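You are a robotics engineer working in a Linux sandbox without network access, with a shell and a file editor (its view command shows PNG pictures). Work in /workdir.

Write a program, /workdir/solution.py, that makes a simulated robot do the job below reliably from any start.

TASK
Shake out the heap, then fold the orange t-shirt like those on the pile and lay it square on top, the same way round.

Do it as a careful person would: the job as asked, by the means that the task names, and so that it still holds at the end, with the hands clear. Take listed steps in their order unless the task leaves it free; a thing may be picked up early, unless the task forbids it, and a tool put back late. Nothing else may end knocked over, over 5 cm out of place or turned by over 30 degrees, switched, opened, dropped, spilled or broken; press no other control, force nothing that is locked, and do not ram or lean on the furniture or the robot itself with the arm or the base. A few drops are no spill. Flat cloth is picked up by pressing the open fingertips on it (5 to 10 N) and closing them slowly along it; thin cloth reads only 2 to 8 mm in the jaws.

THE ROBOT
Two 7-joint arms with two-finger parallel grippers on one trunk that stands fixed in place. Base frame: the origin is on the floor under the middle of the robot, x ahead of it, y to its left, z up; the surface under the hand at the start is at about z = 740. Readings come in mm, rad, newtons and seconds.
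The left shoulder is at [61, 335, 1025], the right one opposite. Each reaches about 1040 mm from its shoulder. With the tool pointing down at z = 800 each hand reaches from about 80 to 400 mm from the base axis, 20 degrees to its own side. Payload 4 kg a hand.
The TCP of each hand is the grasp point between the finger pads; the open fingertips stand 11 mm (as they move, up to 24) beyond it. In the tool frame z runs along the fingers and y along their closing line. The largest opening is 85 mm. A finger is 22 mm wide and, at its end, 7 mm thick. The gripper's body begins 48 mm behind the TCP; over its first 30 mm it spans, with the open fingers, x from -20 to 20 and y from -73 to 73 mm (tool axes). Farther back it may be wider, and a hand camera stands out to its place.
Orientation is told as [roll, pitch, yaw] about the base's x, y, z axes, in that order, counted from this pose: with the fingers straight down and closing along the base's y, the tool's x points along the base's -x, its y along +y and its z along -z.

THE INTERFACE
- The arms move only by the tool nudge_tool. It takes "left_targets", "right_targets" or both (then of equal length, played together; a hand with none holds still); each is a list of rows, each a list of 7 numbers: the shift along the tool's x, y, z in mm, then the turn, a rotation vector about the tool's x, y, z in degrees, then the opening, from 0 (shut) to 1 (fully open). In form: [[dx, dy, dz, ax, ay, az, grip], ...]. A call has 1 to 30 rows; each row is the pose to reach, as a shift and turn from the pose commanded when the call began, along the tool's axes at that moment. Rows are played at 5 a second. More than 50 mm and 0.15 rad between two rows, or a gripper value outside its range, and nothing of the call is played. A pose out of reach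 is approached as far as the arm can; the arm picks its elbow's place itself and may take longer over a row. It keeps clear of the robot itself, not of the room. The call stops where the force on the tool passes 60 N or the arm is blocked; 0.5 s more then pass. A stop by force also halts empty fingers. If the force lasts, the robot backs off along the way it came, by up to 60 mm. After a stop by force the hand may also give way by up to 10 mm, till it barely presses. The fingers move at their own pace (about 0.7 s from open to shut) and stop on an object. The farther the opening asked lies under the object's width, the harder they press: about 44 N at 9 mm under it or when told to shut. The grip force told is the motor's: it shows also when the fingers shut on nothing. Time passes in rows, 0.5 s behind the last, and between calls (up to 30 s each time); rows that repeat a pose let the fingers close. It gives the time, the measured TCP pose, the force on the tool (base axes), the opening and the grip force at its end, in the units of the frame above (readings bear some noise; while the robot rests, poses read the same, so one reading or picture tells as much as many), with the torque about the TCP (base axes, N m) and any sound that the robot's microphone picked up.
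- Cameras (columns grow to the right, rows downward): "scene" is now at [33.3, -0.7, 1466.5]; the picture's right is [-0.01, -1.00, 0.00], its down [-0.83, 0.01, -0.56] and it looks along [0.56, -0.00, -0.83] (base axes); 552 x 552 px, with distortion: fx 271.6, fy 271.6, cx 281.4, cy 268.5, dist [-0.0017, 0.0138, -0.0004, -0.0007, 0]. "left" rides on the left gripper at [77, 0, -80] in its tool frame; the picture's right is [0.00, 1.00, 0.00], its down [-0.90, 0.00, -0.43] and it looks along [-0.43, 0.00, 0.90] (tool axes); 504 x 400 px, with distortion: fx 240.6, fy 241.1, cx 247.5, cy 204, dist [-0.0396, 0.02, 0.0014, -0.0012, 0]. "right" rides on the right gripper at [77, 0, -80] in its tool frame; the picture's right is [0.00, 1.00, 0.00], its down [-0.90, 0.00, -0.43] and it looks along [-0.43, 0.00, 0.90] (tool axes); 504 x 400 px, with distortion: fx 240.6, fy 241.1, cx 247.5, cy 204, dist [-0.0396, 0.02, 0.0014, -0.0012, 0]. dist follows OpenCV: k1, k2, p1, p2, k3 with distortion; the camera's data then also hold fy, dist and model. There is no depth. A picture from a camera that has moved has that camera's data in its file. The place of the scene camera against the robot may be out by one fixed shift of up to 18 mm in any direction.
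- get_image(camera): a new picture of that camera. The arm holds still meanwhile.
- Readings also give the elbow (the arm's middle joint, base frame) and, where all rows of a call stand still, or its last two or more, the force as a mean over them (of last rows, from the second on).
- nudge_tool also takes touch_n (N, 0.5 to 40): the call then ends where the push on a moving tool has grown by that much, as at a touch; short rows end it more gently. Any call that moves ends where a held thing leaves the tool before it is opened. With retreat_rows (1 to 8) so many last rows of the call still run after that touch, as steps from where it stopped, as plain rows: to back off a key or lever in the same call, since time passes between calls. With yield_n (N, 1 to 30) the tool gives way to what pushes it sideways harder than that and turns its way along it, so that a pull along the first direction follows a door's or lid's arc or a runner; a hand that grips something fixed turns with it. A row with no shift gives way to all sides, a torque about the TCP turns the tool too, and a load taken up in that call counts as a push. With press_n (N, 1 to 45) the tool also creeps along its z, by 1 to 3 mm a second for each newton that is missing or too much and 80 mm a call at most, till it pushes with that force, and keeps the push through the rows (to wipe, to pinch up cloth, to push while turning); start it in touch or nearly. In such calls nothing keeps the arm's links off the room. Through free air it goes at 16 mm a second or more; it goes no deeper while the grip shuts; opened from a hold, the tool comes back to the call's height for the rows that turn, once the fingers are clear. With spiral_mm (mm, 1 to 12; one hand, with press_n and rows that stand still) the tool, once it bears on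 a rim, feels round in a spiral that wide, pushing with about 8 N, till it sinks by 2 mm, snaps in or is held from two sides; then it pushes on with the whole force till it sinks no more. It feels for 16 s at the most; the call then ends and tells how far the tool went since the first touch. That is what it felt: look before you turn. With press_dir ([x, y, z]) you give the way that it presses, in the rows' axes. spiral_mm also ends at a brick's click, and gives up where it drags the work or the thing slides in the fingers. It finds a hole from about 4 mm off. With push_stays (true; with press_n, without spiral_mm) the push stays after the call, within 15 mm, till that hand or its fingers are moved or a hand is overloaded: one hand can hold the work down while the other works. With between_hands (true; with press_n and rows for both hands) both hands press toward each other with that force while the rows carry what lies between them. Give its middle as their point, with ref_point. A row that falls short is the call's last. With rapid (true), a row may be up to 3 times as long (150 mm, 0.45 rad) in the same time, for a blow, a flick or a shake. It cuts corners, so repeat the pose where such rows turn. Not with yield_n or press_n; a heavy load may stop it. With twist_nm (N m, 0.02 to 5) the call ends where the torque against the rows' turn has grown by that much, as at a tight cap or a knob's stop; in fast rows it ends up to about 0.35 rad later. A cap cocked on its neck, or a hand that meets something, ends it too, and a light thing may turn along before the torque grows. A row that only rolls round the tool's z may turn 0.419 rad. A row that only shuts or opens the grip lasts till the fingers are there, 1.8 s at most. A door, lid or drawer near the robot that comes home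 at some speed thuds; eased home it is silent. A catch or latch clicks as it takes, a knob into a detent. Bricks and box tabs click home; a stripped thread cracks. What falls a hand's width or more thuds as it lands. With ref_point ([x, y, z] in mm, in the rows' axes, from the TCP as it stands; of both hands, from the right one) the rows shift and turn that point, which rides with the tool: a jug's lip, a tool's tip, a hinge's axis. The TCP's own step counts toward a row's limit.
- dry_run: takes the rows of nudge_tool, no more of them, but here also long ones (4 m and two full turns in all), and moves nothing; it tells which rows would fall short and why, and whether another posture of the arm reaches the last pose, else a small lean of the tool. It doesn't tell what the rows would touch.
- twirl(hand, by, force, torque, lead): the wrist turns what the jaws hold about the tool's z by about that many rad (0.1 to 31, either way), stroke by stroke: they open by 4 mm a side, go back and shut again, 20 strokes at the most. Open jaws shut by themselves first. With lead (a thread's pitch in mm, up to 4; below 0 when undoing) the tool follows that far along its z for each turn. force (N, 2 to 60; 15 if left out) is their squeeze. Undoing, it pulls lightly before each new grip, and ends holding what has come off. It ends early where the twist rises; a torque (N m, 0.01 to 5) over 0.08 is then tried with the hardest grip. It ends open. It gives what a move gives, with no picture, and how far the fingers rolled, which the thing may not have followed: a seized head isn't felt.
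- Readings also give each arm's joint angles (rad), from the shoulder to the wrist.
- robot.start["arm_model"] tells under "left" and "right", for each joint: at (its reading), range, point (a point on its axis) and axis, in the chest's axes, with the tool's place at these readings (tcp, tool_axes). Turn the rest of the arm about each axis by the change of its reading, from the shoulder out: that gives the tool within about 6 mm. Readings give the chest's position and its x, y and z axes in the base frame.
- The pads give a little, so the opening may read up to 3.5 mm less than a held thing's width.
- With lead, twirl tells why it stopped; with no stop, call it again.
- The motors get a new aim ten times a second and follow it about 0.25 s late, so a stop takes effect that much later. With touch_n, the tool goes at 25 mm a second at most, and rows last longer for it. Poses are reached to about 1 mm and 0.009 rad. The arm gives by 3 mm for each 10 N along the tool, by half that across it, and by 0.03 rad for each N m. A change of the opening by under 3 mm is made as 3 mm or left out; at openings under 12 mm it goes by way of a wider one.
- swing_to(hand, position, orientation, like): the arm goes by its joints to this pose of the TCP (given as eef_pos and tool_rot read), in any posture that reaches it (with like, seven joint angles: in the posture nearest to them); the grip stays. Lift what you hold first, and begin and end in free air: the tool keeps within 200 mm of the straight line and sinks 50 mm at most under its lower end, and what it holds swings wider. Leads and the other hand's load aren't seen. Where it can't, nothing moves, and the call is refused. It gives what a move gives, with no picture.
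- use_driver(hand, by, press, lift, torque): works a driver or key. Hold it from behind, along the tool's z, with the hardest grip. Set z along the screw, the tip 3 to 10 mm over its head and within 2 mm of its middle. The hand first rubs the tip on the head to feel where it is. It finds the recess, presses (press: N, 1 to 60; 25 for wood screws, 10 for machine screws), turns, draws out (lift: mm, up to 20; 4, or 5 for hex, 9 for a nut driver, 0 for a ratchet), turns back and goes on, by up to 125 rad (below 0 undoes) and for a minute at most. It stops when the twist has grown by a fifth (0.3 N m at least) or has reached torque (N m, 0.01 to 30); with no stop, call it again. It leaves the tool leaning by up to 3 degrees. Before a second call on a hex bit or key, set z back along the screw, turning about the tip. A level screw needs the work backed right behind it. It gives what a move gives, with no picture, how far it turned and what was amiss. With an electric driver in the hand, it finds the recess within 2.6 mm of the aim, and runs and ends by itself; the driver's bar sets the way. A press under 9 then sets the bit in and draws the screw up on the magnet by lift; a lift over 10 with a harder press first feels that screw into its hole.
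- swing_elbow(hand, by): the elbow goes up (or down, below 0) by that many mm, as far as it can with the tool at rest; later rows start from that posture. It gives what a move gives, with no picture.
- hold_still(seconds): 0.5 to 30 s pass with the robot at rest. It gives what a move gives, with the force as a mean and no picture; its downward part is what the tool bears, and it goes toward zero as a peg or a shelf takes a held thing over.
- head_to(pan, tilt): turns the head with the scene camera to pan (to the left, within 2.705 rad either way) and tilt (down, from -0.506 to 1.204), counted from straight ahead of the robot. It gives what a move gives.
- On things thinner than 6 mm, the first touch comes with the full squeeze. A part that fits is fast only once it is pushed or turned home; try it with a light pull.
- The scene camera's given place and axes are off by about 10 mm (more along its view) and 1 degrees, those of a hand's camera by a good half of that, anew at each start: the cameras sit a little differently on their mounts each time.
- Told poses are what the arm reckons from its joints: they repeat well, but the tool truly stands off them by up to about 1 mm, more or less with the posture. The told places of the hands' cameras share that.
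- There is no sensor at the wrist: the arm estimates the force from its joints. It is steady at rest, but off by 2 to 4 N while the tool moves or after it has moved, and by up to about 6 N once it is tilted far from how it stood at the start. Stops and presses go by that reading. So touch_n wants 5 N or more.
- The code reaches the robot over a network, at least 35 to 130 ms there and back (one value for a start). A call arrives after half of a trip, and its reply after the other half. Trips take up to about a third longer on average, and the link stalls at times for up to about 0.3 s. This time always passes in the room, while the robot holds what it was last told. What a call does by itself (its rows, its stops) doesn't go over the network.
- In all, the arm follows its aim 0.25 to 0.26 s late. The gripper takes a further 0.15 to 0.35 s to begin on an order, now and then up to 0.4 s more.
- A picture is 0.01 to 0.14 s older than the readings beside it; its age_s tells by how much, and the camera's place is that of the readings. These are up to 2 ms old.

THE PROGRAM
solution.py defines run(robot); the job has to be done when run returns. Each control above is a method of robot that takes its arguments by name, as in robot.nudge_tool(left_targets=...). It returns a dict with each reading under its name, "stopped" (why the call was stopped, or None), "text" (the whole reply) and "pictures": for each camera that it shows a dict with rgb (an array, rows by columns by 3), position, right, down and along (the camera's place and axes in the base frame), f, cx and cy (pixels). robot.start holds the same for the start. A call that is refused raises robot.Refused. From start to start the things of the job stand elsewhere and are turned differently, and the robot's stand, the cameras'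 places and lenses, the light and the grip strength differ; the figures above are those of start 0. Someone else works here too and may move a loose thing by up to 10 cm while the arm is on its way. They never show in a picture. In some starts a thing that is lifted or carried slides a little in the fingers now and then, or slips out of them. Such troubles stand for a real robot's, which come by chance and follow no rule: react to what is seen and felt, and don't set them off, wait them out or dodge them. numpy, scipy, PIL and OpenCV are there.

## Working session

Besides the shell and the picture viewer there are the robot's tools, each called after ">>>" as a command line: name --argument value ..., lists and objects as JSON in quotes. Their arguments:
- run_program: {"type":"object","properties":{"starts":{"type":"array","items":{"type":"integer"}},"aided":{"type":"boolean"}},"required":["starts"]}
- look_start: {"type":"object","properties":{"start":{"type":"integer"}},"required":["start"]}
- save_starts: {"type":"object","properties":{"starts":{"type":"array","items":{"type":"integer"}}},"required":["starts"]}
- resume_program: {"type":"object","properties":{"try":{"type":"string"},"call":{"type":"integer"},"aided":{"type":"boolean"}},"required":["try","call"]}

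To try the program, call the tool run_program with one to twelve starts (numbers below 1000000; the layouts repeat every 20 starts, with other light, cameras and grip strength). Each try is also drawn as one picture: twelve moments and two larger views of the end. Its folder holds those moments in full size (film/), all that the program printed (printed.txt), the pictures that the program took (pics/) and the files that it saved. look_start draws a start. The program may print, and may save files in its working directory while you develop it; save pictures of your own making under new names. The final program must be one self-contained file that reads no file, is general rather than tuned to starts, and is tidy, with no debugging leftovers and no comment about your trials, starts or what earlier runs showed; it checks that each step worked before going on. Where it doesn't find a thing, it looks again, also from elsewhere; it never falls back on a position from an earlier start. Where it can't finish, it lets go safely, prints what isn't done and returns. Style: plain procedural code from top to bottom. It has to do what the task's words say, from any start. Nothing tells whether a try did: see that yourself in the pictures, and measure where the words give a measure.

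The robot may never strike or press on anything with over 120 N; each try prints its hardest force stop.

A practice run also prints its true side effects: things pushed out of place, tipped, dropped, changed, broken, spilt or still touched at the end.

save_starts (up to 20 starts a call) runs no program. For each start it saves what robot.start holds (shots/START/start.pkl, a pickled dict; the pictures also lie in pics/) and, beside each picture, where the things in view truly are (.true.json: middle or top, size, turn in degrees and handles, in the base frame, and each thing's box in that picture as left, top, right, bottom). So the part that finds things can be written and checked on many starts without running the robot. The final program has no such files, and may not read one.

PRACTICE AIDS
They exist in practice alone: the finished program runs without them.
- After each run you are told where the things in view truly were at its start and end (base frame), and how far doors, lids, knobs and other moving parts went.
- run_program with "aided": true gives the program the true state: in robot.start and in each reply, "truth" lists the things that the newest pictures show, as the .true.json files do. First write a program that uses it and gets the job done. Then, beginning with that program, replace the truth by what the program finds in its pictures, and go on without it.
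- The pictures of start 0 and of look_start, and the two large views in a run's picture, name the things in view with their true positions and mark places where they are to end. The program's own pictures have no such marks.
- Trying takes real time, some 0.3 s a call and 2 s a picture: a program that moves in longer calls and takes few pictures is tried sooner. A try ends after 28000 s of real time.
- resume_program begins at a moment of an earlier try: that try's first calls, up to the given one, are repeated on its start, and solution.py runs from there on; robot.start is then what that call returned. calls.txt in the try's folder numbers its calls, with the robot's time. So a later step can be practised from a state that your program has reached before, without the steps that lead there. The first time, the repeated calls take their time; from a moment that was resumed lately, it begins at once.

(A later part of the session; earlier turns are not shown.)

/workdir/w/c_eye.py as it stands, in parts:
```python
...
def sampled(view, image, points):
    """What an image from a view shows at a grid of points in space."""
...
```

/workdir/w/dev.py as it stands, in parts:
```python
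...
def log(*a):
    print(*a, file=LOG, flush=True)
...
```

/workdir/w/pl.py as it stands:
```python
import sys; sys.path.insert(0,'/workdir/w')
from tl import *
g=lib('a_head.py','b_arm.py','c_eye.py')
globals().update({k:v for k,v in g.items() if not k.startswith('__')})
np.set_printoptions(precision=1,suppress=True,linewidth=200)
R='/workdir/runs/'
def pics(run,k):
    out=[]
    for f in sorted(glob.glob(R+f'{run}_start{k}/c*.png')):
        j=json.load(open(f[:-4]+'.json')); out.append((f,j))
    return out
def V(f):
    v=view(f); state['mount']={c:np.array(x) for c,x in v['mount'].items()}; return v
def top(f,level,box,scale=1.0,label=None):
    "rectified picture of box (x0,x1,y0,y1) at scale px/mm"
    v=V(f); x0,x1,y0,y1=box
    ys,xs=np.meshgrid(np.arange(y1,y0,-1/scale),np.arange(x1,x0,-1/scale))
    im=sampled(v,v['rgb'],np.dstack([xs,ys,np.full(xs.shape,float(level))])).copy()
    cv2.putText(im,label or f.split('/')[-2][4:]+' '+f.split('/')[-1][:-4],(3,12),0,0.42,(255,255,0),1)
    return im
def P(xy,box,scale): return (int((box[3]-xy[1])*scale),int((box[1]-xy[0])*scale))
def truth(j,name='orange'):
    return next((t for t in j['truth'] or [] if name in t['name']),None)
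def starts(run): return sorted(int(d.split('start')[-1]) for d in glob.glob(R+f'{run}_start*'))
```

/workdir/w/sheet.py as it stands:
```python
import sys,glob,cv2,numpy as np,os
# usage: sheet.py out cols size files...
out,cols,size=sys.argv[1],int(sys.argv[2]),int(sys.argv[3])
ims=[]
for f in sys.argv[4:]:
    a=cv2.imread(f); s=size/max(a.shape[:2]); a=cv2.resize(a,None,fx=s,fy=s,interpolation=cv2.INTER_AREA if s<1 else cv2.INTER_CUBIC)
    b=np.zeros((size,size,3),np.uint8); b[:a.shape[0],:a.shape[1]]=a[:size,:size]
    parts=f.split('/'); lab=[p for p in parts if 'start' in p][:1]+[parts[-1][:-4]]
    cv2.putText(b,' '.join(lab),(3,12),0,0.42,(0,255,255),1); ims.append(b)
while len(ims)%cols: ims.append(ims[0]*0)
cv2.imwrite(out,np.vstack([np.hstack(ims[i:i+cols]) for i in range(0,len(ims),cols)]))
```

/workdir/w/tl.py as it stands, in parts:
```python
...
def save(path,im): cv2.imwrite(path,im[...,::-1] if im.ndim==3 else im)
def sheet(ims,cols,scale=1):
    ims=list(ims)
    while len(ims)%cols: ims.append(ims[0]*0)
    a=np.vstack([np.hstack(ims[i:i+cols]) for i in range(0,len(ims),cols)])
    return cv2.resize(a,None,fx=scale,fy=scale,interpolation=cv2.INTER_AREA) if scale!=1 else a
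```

View /workdir/w/tmp/o1.png

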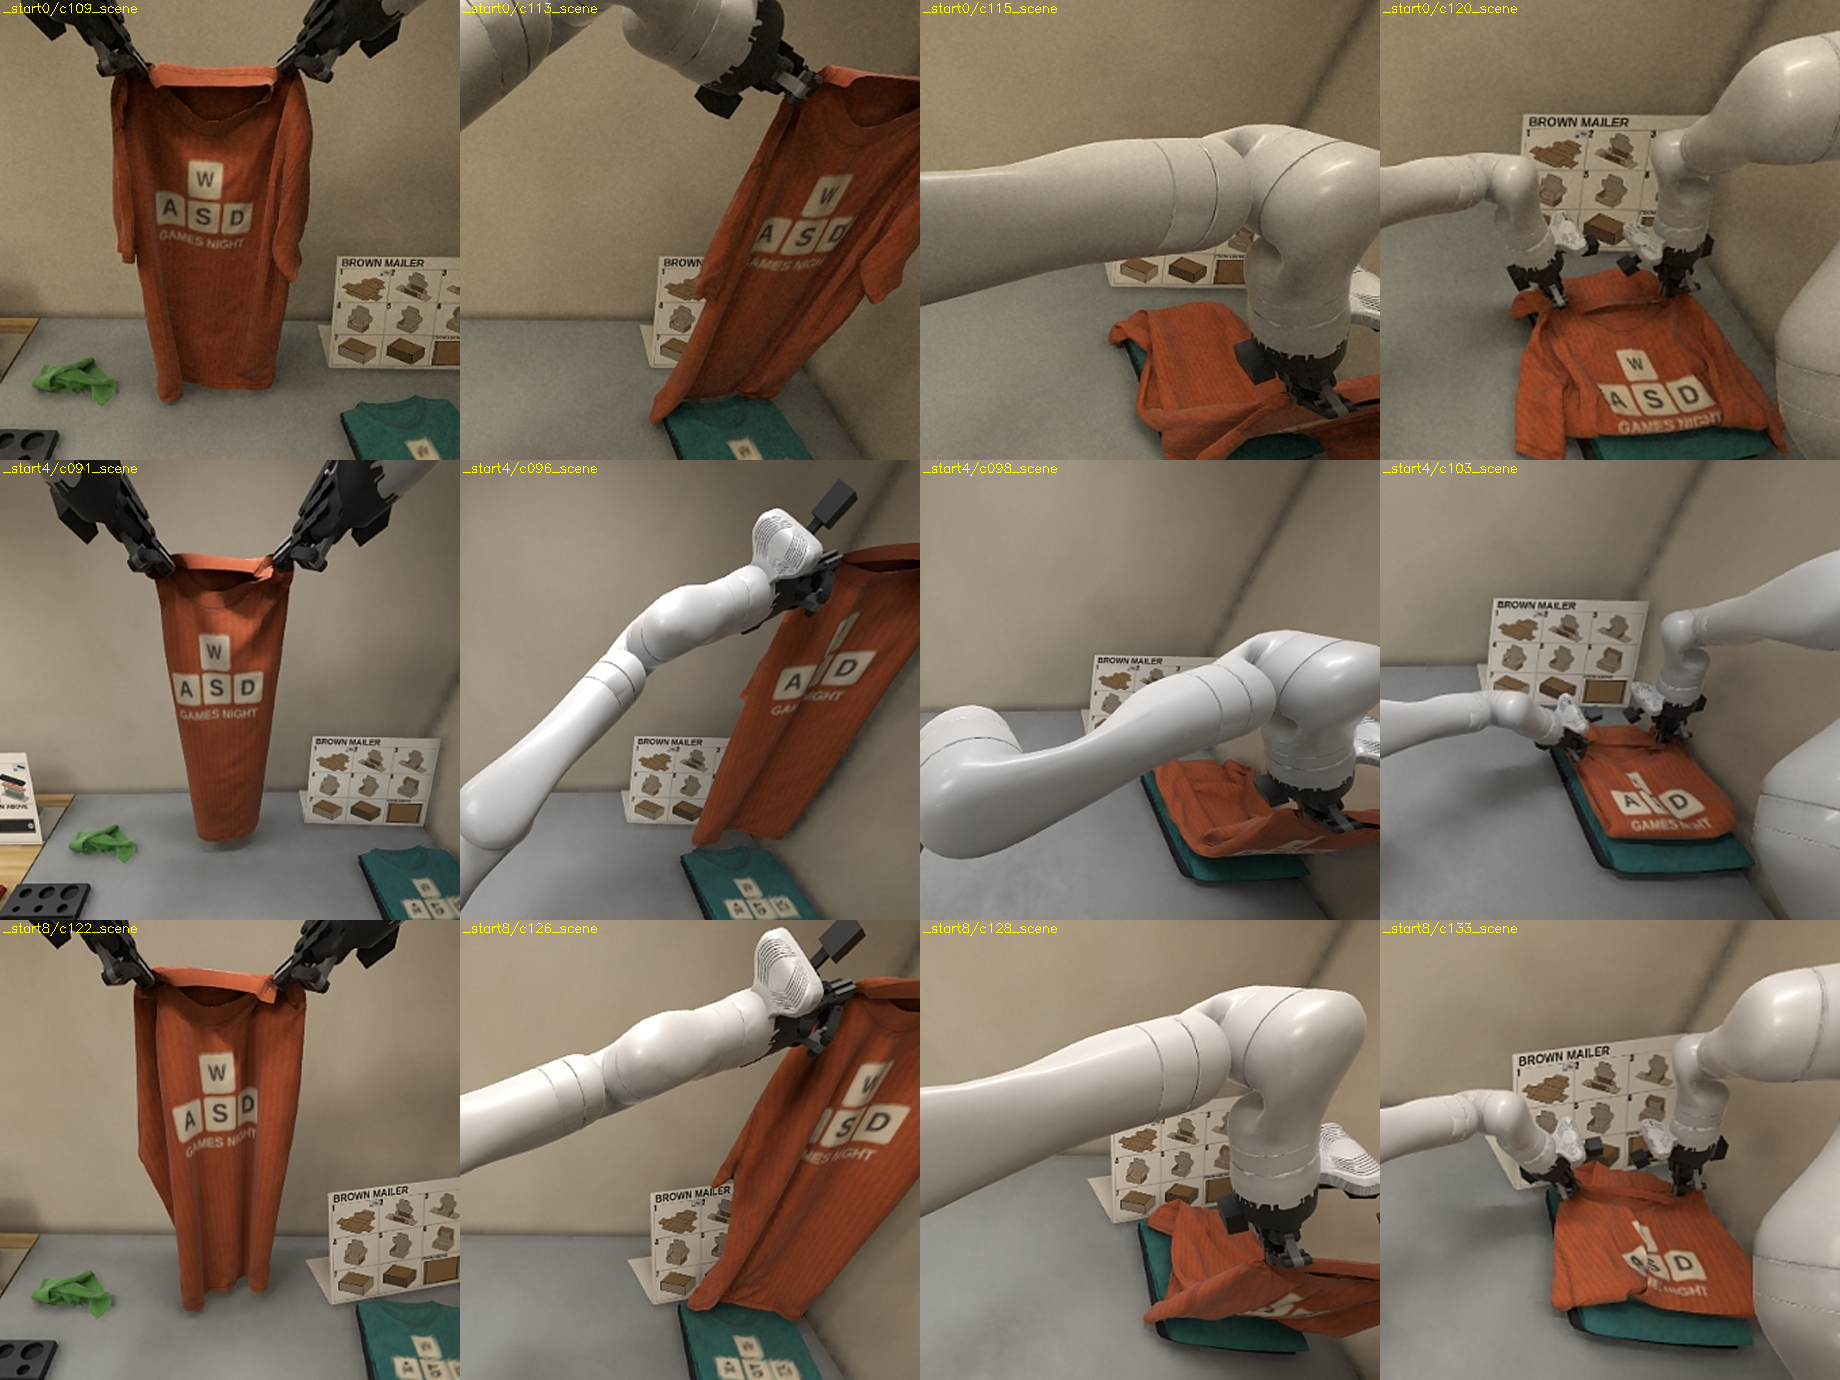

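View /workdir/w/tmp/o2.png

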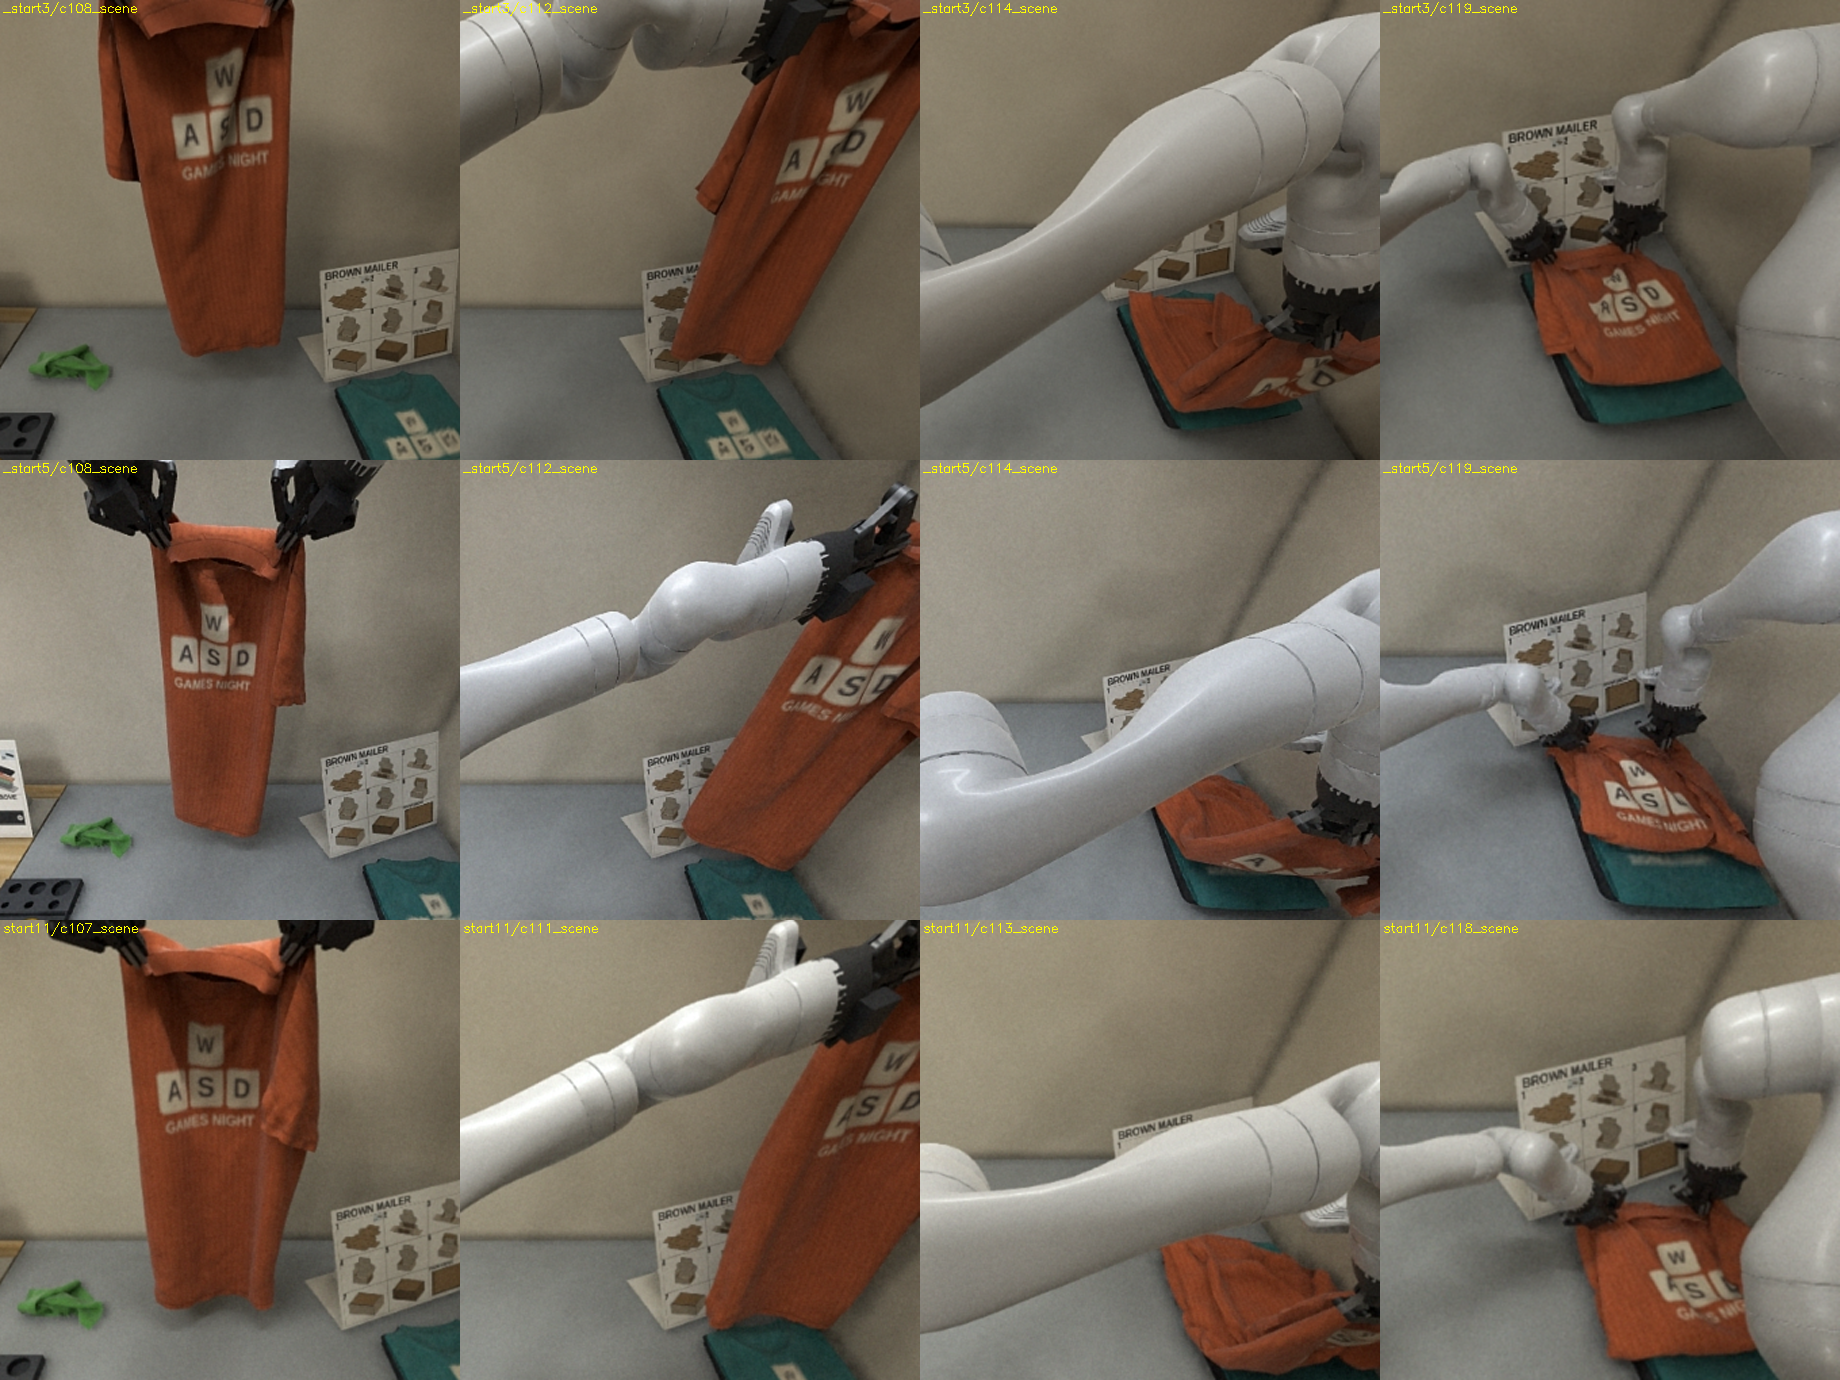

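```bash
cd /workdir/w; cat > seq.py <<'E'
import sys,re,glob
run=sys.argv[1]
for d in sorted(glob.glob(f'/workdir/runs/{run}_start*'),key=lambda d:int(d.split('start')[-1])):
    out=[];t=''
    for l in open(d+'/log.txt'):
        m=re.match(r'#(\d+) \[([\d.]+)\|(\d+)\] (\S*)',l)
        if m:
            t=f'#{m[1]}@{float(m[2]):.0f}'; w=m[4].split('<')[-1]; w0=m[4].split('<')[0]
            if w in('take_heap','turn_round','lay_away','take_shoulders','stack','faults','fold_across','carry') and w not in (out[-1] if out else '') : out.append(w+t)
        if l.startswith('  > ') and 'pinch' not in l: out.append(l[4:].split('(')[0].replace('take_','')+'('+(l.split('(',1)[1][:1] if 'hem' not in l and 'towards' not in l else '')+')')
        if l.startswith('  < hold_up'):
            m=re.search(r'\.\.\[ *(\S+) +(\S+)\]>, (\w)\w+\) span (\d+)',l); out.append(f'H[s{m[4]} d{m[2][:-1]} {m[3]}]{t}')
        if 'TROUBLE' in l: out.append('!'+l.strip()[11:50]+t)
    print(d.split('/')[-1][4:],' '.join(out),t)
E
python3 seq.py 008
```

```text
start0 take_heap#18@33 lowest(l) H[s779 d500 T]#32@72 apex(r) H[s710 d520 F]#43@100 lay_towards() hem() H[s466 d624 T]#56@129 turn_round#57@133 hem() H[s429 d640 F]#71@165 lay_away#72@168 fold_side(l) fold_side(r) stack#102@220 take_shoulders#105@224 stack#107@232 faults#125@251 #130@254
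start1 take_heap#18@34 lowest(l) H[s759 d480 T]#32@70 apex(r) H[s694 d496 F]#43@94 lay_towards() hem() H[s470 d606 T]#56@124 turn_round#57@127 hem() H[s436 d614 F]#71@164 lowest(r) H[s770 d356 F]#84@198 apex(r) H[s598 d676 F]#95@226 lay_towards() take_heap#103@239 lowest(l) H[s676 d440 F]#118@282 lowest(r) H[s671 d392 F]#131@315 lowest(l) H[s702 d422 F]#144@348 apex(r) H[s711 d516 F]#155@377 apex(r) #163@402
start2 take_heap#18@34 lowest(l) !take_lowest: the shirt slipped out of t#21@48 take_heap#27@54 lowest(r) H[s688 d444 T]#41@94 apex(r) H[s598 d590 F]#52@120 lay_towards() take_heap#59@131 lowest(r) H[s779 d512 T]#73@170 apex(l) H[s639 d510 F]#84@198 lay_towards() hem() H[s474 d610 T]#98@230 turn_round#99@234 hem() H[s440 d618 F]#114@272 lay_away#115@275 fold_side(l) fold_side(r) stack#147@335 take_shoulders#150@340 stack#152@348 faults#170@368 #175@371
start3 take_heap#18@34 lowest(l) H[s776 d496 T]#32@78 apex(r) H[s582 d548 F]#43@105 lay_towards() hem() H[s474 d598 T]#56@135 turn_round#57@138 hem() H[s430 d618 F]#71@173 lay_away#72@176 fold_side(l) fold_side(r) stack#101@227 take_shoulders#104@232 stack#106@239 faults#124@257 #129@260
start4 take_heap#18@35 lowest(r) H[s757 d428 F]#32@73 apex(l) H[s641 d510 F]#43@100 lay_towards() hem() H[s458 d630 F]#56@128 lay_away#57@131 fold_side(l) fold_side(r) stack#84@179 take_shoulders#87@185 stack#89@193 faults#108@213 #113@216
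start5 take_heap#18@34 lowest(l) H[s716 d486 T]#32@76 apex(r) H[s677 d486 F]#43@100 lay_towards() hem() H[s455 d594 T]#57@127 turn_round#58@131 hem() H[s427 d630 F]#72@167 lay_away#73@169 fold_side(l) fold_side(r) stack#101@219 take_shoulders#104@224 stack#106@231 faults#124@250 #129@253
start6 take_heap#18@36 lowest(l) H[s780 d504 T]#32@79 apex(r) H[s696 d508 F]#43@107 lay_towards() hem() H[s472 d604 T]#56@136 turn_round#57@140 hem() H[s413 d614 F]#72@178 lowest(r) H[s701 d290 F]#85@209 lowest(l) H[s716 d392 F]#99@242 apex(r) H[s631 d508 F]#110@272 lay_towards() take_heap#118@286 lowest(l) H[s782 d514 T]#132@328 apex(r) H[s718 d508 F]#143@356 lay_towards() hem() H[s464 d610 T]#156@382 turn_round#157@385 hem() #165@401
start7 take_heap#18@34 lowest(r) H[s777 d458 F]#32@77 apex(l) H[s653 d522 F]#43@101 lay_towards() hem() H[s474 d624 F]#56@130 lay_away#57@133 fold_side(l) fold_side(r) stack#84@180 take_shoulders#87@184 stack#89@192 !stack: an arm was stopped: out of reach#93@197 #94@199
start8 take_heap#18@36 lowest(l) H[s780 d528 T]#32@76 apex(r) H[s672 d522 F]#43@104 lay_towards() hem() H[s503 d602 T]#56@134 lay_towards() hem() H[s479 d560 T]#70@166 turn_round#71@170 hem() H[s441 d656 F]#86@206 lay_away#87@209 fold_side(l) fold_side(r) stack#115@262 take_shoulders#118@267 stack#120@276 faults#138@297 #143@300
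start10 take_heap#18@35 lowest(l) H[s737 d494 T]#32@69 apex(r) H[s642 d524 F]#43@93 lay_towards() hem() H[s479 d606 T]#56@122 turn_round#57@126 hem() H[s424 d642 F]#71@159 lay_away#72@160 fold_side(l) fold_side(r) stack#100@210 take_shoulders#103@214 !pinch: a pinch caught no cloth#104@217 #105@218
start11 take_heap#18@35 lowest(l) H[s749 d522 T]#32@80 apex(r) H[s696 d500 F]#43@105 lay_towards() hem() H[s440 d624 T]#56@134 turn_round#57@138 hem() H[s422 d638 F]#71@171 lay_away#72@174 fold_side(l) fold_side(r) stack#100@226 take_shoulders#103@230 stack#105@237 faults#123@258 #128@261
start19 take_heap#18@33 lowest(l) H[s781 d498 T]#32@71 apex(r) H[s699 d498 F]#43@99 lay_towards() hem() H[s484 d600 T]#56@127 turn_round#57@131 hem() H[s448 d624 F]#72@169 lay_away#73@172 fold_side(l) fold_side(r) stack#103@226 take_shoulders#106@230 stack#108@236 faults#126@256 #131@259
```

```bash
cd /workdir/w; cat > tmp/p5.py <<'E'
import sys; sys.path.insert(0,'/workdir/w')
from pl import *
run='008'
L=[(0,43),(0,56),(0,71),(1,43),(1,56),(1,71),(6,56),(6,72),(2,52),(2,84),(1,95),(6,110),(4,43),(4,56),(8,56),(8,70),(8,86),(11,71)]
ims=[]
for k,n in L:
    f=R+f'{run}_start{k}/c{n:03d}_scene.png'; v=V(f)
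    ys,zs=np.meshgrid(np.arange(460,-460,-3.),np.arange(1500,640,-3.))
    im=sampled(v,v['rgb'],np.dstack([np.full(ys.shape,660),ys,zs])).copy(); cv2.putText(im,f'{k} #{n}',(3,12),0,0.45,(255,255,0),1); ims.append(im)
save('/workdir/w/tmp/o1.png',sheet(ims,6))
ims=[]
for k in starts(run):
    P_=pics(run,k); 
    S=[f for f,j in P_ if j['who'][-1:]==['survey'] and 'scene' in f]
    ims+=[top(f,745,(170,1000,-450,450),0.33) for f in (S[1:4] if k in(1,2,6,8) else S[1:2] if k in (4,7) else S[1:3])]
save('/workdir/w/tmp/o2.png',sheet(ims,6))
E
python3 tmp/p5.py
```

```text
(no output)
```

View /workdir/w/tmp/o1.png

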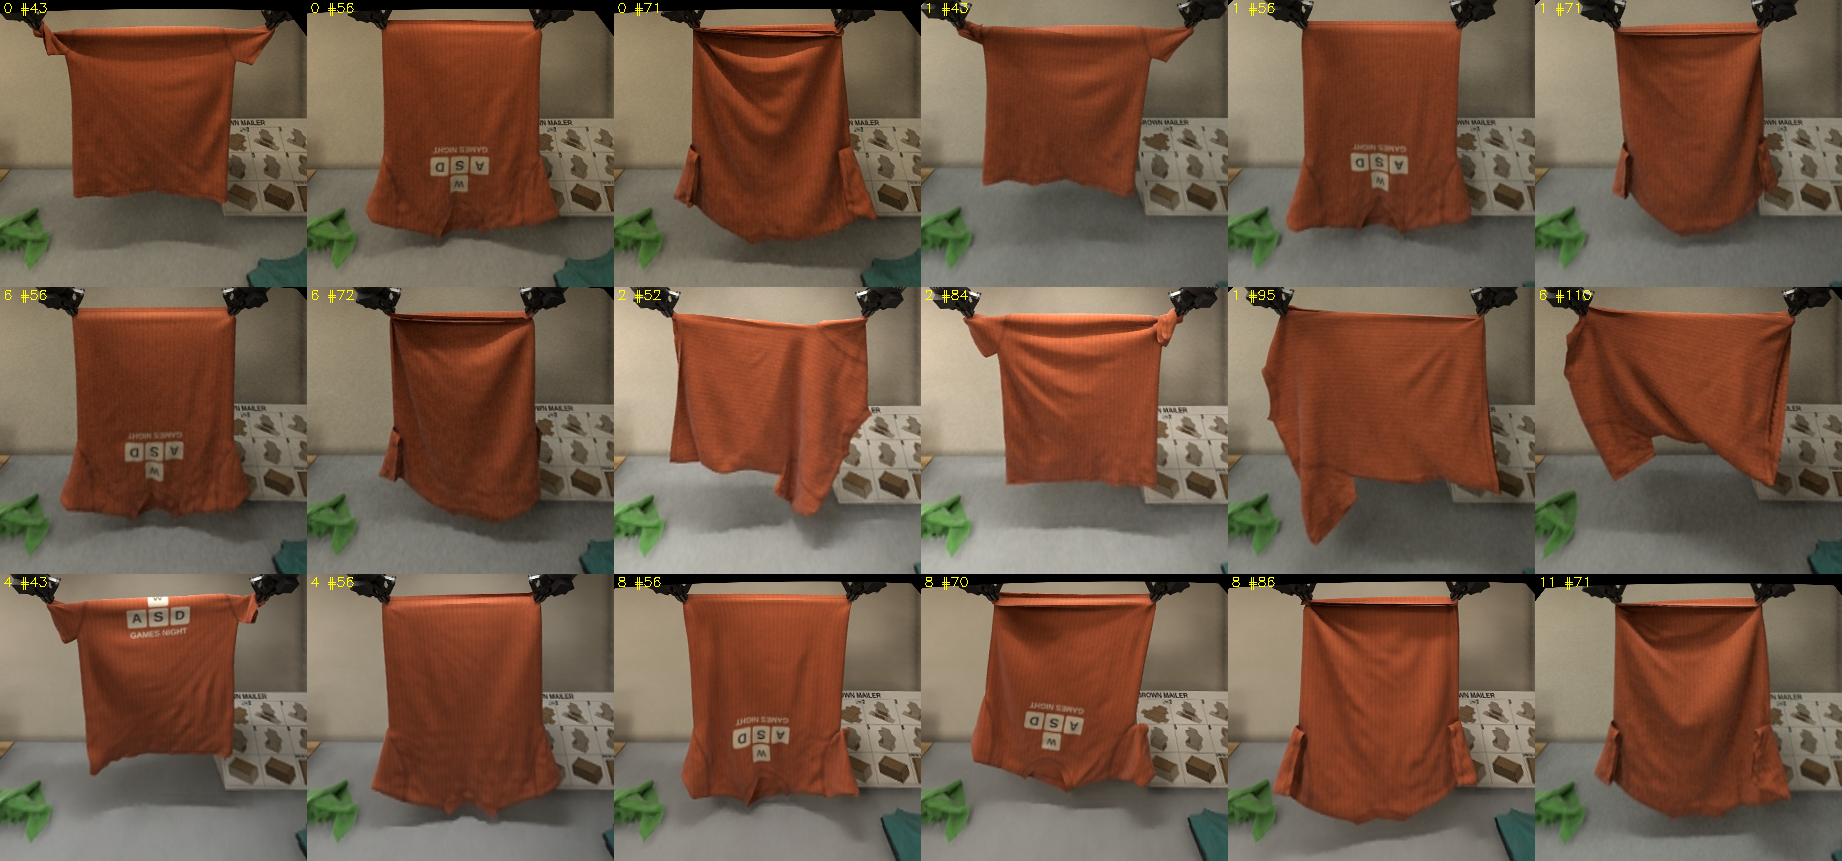

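View /workdir/w/tmp/o2.png

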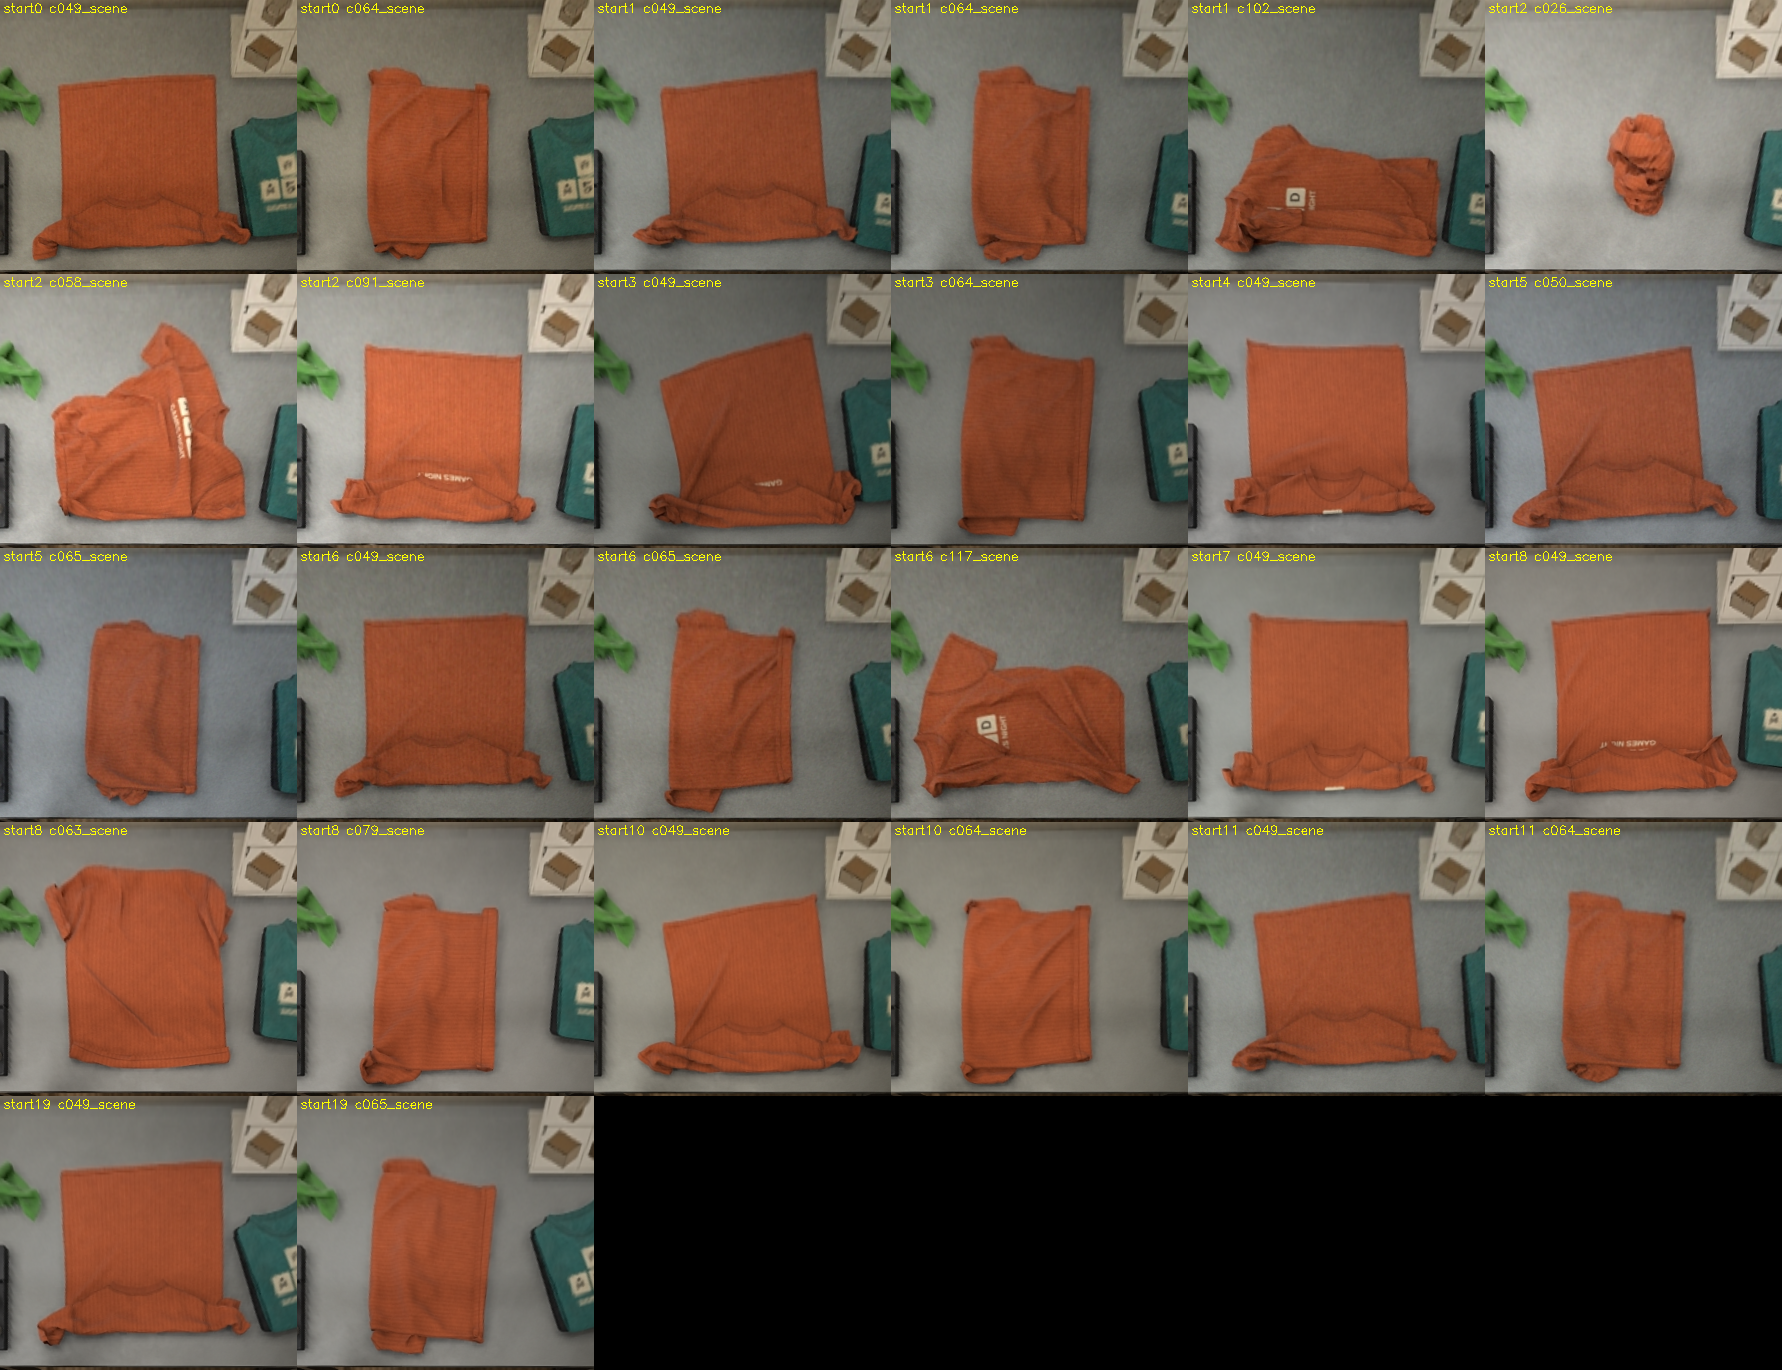

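```bash
cd /workdir/runs; python3 ../w/sheet.py ../w/tmp/o.png 4 480 008_start3/c064_scene.png 008_start3/c071_scene.png 008_start3/c079_scene.png 008_start3/c078_right.png 008_start10/c064_scene.png 008_start10/c071_scene.png 008_start10/c079_scene.png 008_start4/c063_scene.png; for k in 0 2 4 5 7 8 10 11 19; do grep -A4 "lay_away |" 008_start$k/log.txt | grep "^#" | sed -n '2,5p' | cut -c1-170| sed "s/^/$k /"; done; cat 008_start3/film/* 2>/dev/null | head -c0; ls 008_start3/film
```

```text
0 #73 [173.0|1931] lay_away |l [899, 282, 781, 27, -2, 1] F[-1, -4, 1] o4.0 g44 |r [897, -162, 784, 30, 6, 0] F[2, 6, -2] o4.0 g44 rows 21 J[0.1,1.3,0.1] [0.3,1.3,0.5]
0 #74 [174.9|1958] let_go<lay_away |l [898, 282, 779, 27, -2, 1] F[0, 2, 2] o34.1 g0 |r [897, -163, 784, 30, 6, 0] F[2, 0, -1] o34.1 g0 rows 1 J[0.1,1.3,0.1] [0.3,1.3,0.5]
0 #75 [177.8|1975] survey |l [481, 200, 1279, 25, 1, 1] F[1, 2, 0] o0.0 g32 |r [481, -95, 1275, 25, 0, 0] F[1, 3, 0] o0.0 g31 rows 8 J[0.5,0.1,0.1] [1.2,0.2,0.8]
0 #76 [179.5|1977] survey |l [481, 200, 1279, 25, 1, 1] F[1, 2, 1] o0.0 g33 |r [482, -94, 1276, 25, 0, 0] F[1, 1, -1] o0.0 g31 swing_to J[0.5,0.1,0.1] [1.0,0.2,0.5]
2 #116 [279.4|3398] lay_away |l [897, 262, 781, 27, -3, 0] F[-1, -6, 4] o4.4 g28 |r [898, -193, 784, 28, 5, 0] F[0, 7, 3] o6.8 g14 rows 21 J[0.1,1.3,0.1] [0.3,1.3,0.6]
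2 #117 [281.8|3420] let_go<lay_away |l [897, 258, 782, 27, -4, 0] F[0, 0, 1] o34.0 g0 |r [898, -188, 785, 29, 5, 0] F[1, -1, 2] o34.4 g0 rows 1 J[0.1,1.3,0.1] [0.3,1.3,0.5]
2 #118 [284.7|3431] survey |l [482, 187, 1276, 25, 1, 1] F[0, 1, 1] o0.0 g22 |r [481, -119, 1274, 25, -1, -1] F[0, 0, 3] o0.0 g23 rows 8 J[0.6,0.1,0.2] [1.3,0.2,0.9]
2 #119 [287.1|3434] survey |l [482, 187, 1276, 25, 1, 1] F[0, 1, 2] o0.0 g22 |r [481, -119, 1274, 25, 0, 0] F[-1, 0, 1] o0.0 g23 swing_to J[0.6,0.1,0.2] [0.8,0.2,0.3]
4 #58 [135.4|1590] lay_away |l [897, 269, 778, 26, -2, 0] F[0, -3, 0] o2.7 g15 |r [898, -202, 779, 28, 5, -1] F[-1, 3, 0] o4.1 g6 rows 21 J[-0.0,1.3,-0.4] [0.1,1.3,-0.1]
4 #59 [138.0|1622] let_go<lay_away |l [897, 274, 777, 27, -2, 0] F[1, 1, 0] o33.5 g0 |r [899, -199, 781, 28, 5, -1] F[0, 0, 0] o34.0 g0 rows 1 J[-0.0,1.3,-0.4] [0.1,1.3,-0.
4 #60 [141.1|1636] survey |l [482, 179, 1281, 25, 0, 0] F[0, 1, 1] o0.0 g27 |r [481, -116, 1277, 25, -1, -1] F[0, 1, 0] o0.0 g30 rows 8 J[0.1,0.1,-0.5] [0.5,0.2,-0.1]
4 #61 [141.1|1637] survey shot left own [[923, 281, 750], [950, -168, 753], [431, -208, 741], [414, 256, 741]] neck [283.0, 0.0, 742.0] open 0.91 top 770.0
5 #74 [173.7|2302] lay_away |l [900, 257, 782, 27, -3, 0] F[1, -3, 1] o3.3 g35 |r [900, -187, 784, 29, 5, 0] F[0, 6, -2] o6.9 g13 rows 21 J[0.1,1.3,0.2] [0.3,1.3,0.6]
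5 #75 [175.6|2330] let_go<lay_away |l [900, 258, 782, 27, -3, 0] F[1, 3, 2] o34.3 g0 |r [900, -187, 784, 29, 5, 0] F[0, 0, -2] o34.3 g0 rows 1 J[0.1,1.3,0.1] [0.3,1.3,0.6]
5 #76 [178.4|2348] survey |l [480, 181, 1278, 25, 1, 1] F[-1, 2, 0] o0.0 g28 |r [479, -112, 1276, 25, -1, -1] F[-2, 1, -1] o0.0 g28 rows 8 J[0.6,0.1,0.2] [1.3,0.2,0.9]
5 #77 [181.0|2353] survey |l [480, 181, 1278, 25, 1, 1] F[-1, 2, 1] o0.0 g28 |r [479, -112, 1276, 25, 0, 0] F[0, 0, -1] o0.0 g28 swing_to J[0.6,0.1,0.2] [0.8,0.2,0.2]
7 #58 [137.6|1623] lay_away |l [898, 280, 780, 27, -2, 0] F[0, -3, 0] o4.0 g6 |r [898, -203, 783, 28, 4, 0] F[-4, 10, 2] o3.1 g32 rows 21 J[-0.0,1.3,-0.4] [0.1,1.3,-0.1]
7 #59 [140.0|1657] let_go<lay_away |l [897, 277, 779, 27, -2, 0] F[-2, -1, 0] o34.4 g0 |r [898, -200, 783, 28, 4, 0] F[-2, 0, 1] o34.1 g0 rows 1 J[-0.0,1.3,-0.4] [0.1,1.3,-
7 #60 [143.0|1668] survey |l [482, 185, 1279, 25, 1, 1] F[0, 0, 0] o0.0 g24 |r [482, -123, 1276, 25, -1, -1] F[0, 0, 1] o0.0 g26 rows 8 J[0.1,0.1,-0.5] [0.5,0.2,-0.1]
7 #61 [143.0|1669] survey shot left own [[923, 287, 742], [939, -157, 757], [437, -210, 741], [427, 260, 741]] neck [277.0, 16.0, 742.0] open 0.9 top 773.0
8 #88 [214.1|2407] lay_away |l [898, 265, 780, 27, -2, 0] F[0, -8, -1] o5.7 g36 |r [899, -196, 785, 29, 5, 0] F[-1, 9, -1] o3.9 g35 rows 21 J[0.1,1.3,0.1] [0.3,1.3,0.6]
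8 #89 [216.4|2437] let_go<lay_away |l [898, 260, 780, 27, -3, 0] F[-1, 0, -2] o34.3 g0 |r [899, -191, 784, 29, 6, 0] F[-1, 2, -1] o33.5 g0 rows 1 J[0.1,1.3,0.1] [0.3,1.3,0.
8 #90 [219.5|2458] survey |l [481, 188, 1278, 25, 1, 0] F[-1, 0, 0] o0.0 g29 |r [480, -118, 1276, 25, -1, -1] F[-1, 1, -1] o0.0 g29 rows 8 J[0.5,0.1,0.1] [1.3,0.2,1.0]
8 #91 [222.3|2463] survey |l [482, 188, 1278, 25, 1, 0] F[0, 0, 0] o0.0 g29 |r [481, -117, 1276, 25, 0, 0] F[-1, 0, -1] o0.0 g29 swing_to J[0.5,0.1,0.1] [0.8,0.2,0.2]
10 #73 [165.6|1915] lay_away |l [896, 255, 777, 27, -3, 0] F[-1, -5, 1] o3.6 g38 |r [901, -184, 785, 29, 5, 0] F[0, 5, -2] o3.2 g38 rows 21 J[0.1,1.3,0.1] [0.3,1.3,0.5]
10 #74 [167.9|1950] let_go<lay_away |l [896, 253, 777, 27, -3, 0] F[0, 0, 0] o34.4 g0 |r [900, -180, 787, 29, 6, 0] F[1, 0, 0] o34.0 g0 rows 1 J[0.1,1.3,0.1] [0.3,1.3,0.5]
10 #75 [170.8|1961] survey |l [482, 186, 1281, 25, 0, 1] F[-2, 0, -2] o0.0 g31 |r [479, -117, 1275, 25, 0, -1] F[0, 0, 0] o0.0 g31 rows 8 J[0.6,0.1,0.1] [1.2,0.2,0.7]
10 #76 [173.2|1964] survey |l [482, 186, 1281, 25, 0, 1] F[-2, -1, -1] o0.0 g31 |r [480, -117, 1275, 25, 0, 0] F[1, -1, -1] o0.0 g30 swing_to J[0.6,0.1,0.1] [0.8,0.2,0.2]
11 #73 [179.3|2367] lay_away |l [898, 252, 778, 27, -3, 0] F[-1, -3, 2] o3.1 g37 |r [899, -181, 783, 29, 5, 0] F[-2, 2, -2] o4.5 g37 rows 21 J[0.1,1.3,0.2] [0.3,1.3,0.5]
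11 #74 [181.2|2390] let_go<lay_away |l [897, 253, 778, 27, -3, 0] F[-1, 0, 0] o34.4 g0 |r [899, -181, 784, 29, 5, -1] F[-2, 0, -3] o34.4 g0 rows 1 J[0.1,1.3,0.1] [0.3,1.3,0.
11 #75 [184.2|2406] survey |l [482, 183, 1280, 25, 0, 0] F[0, 0, -1] o0.0 g30 |r [479, -115, 1275, 25, 0, -1] F[0, 0, -1] o0.0 g29 rows 8 J[0.6,0.1,0.2] [1.3,0.2,0.8]
11 #76 [186.7|2410] survey |l [482, 183, 1280, 25, 0, 0] F[0, -1, -1] o0.0 g29 |r [479, -115, 1275, 25, 0, 0] F[0, -3, -2] o0.0 g29 swing_to J[0.6,0.1,0.2] [0.8,0.2,0.2]
19 #74 [176.6|2020] lay_away |l [899, 281, 778, 27, -2, 0] F[0, -6, 0] o2.9 g26 |r [896, -184, 782, 29, 5, 0] F[0, 6, -1] o5.1 g26 rows 21 J[0.1,1.3,0.1] [0.3,1.3,0.5]
19 #75 [178.4|2045] let_go<lay_away |l [899, 281, 779, 27, -2, 1] F[0, 1, 0] o33.9 g0 |r [896, -184, 782, 29, 5, -1] F[0, -2, 1] o33.9 g0 rows 1 J[0.1,1.3,0.1] [0.3,1.3,0.5]
19 #76 [181.3|2064] survey |l [481, 192, 1279, 25, 1, 1] F[0, 1, 1] o0.0 g21 |r [482, -104, 1277, 25, 0, -1] F[-1, -1, 0] o0.0 g21 rows 8 J[0.6,0.1,0.1] [1.3,0.2,0.9]
19 #77 [183.2|2066] survey |l [481, 191, 1279, 25, 1, 1] F[0, 0, 1] o0.0 g21 |r [482, -104, 1277, 25, 0, 0] F[1, 0, 0] o0.0 g21 swing_to J[0.6,0.1,0.1] [1.0,0.2,0.4]
00_0s.png
01_27s.png
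02_54s.png
03_78s.png
04_105s.png
05_135s.png
06_154s.png
07_183s.png
08_216s.png
09_239s.png
10_243s.png
11_261s.png
```

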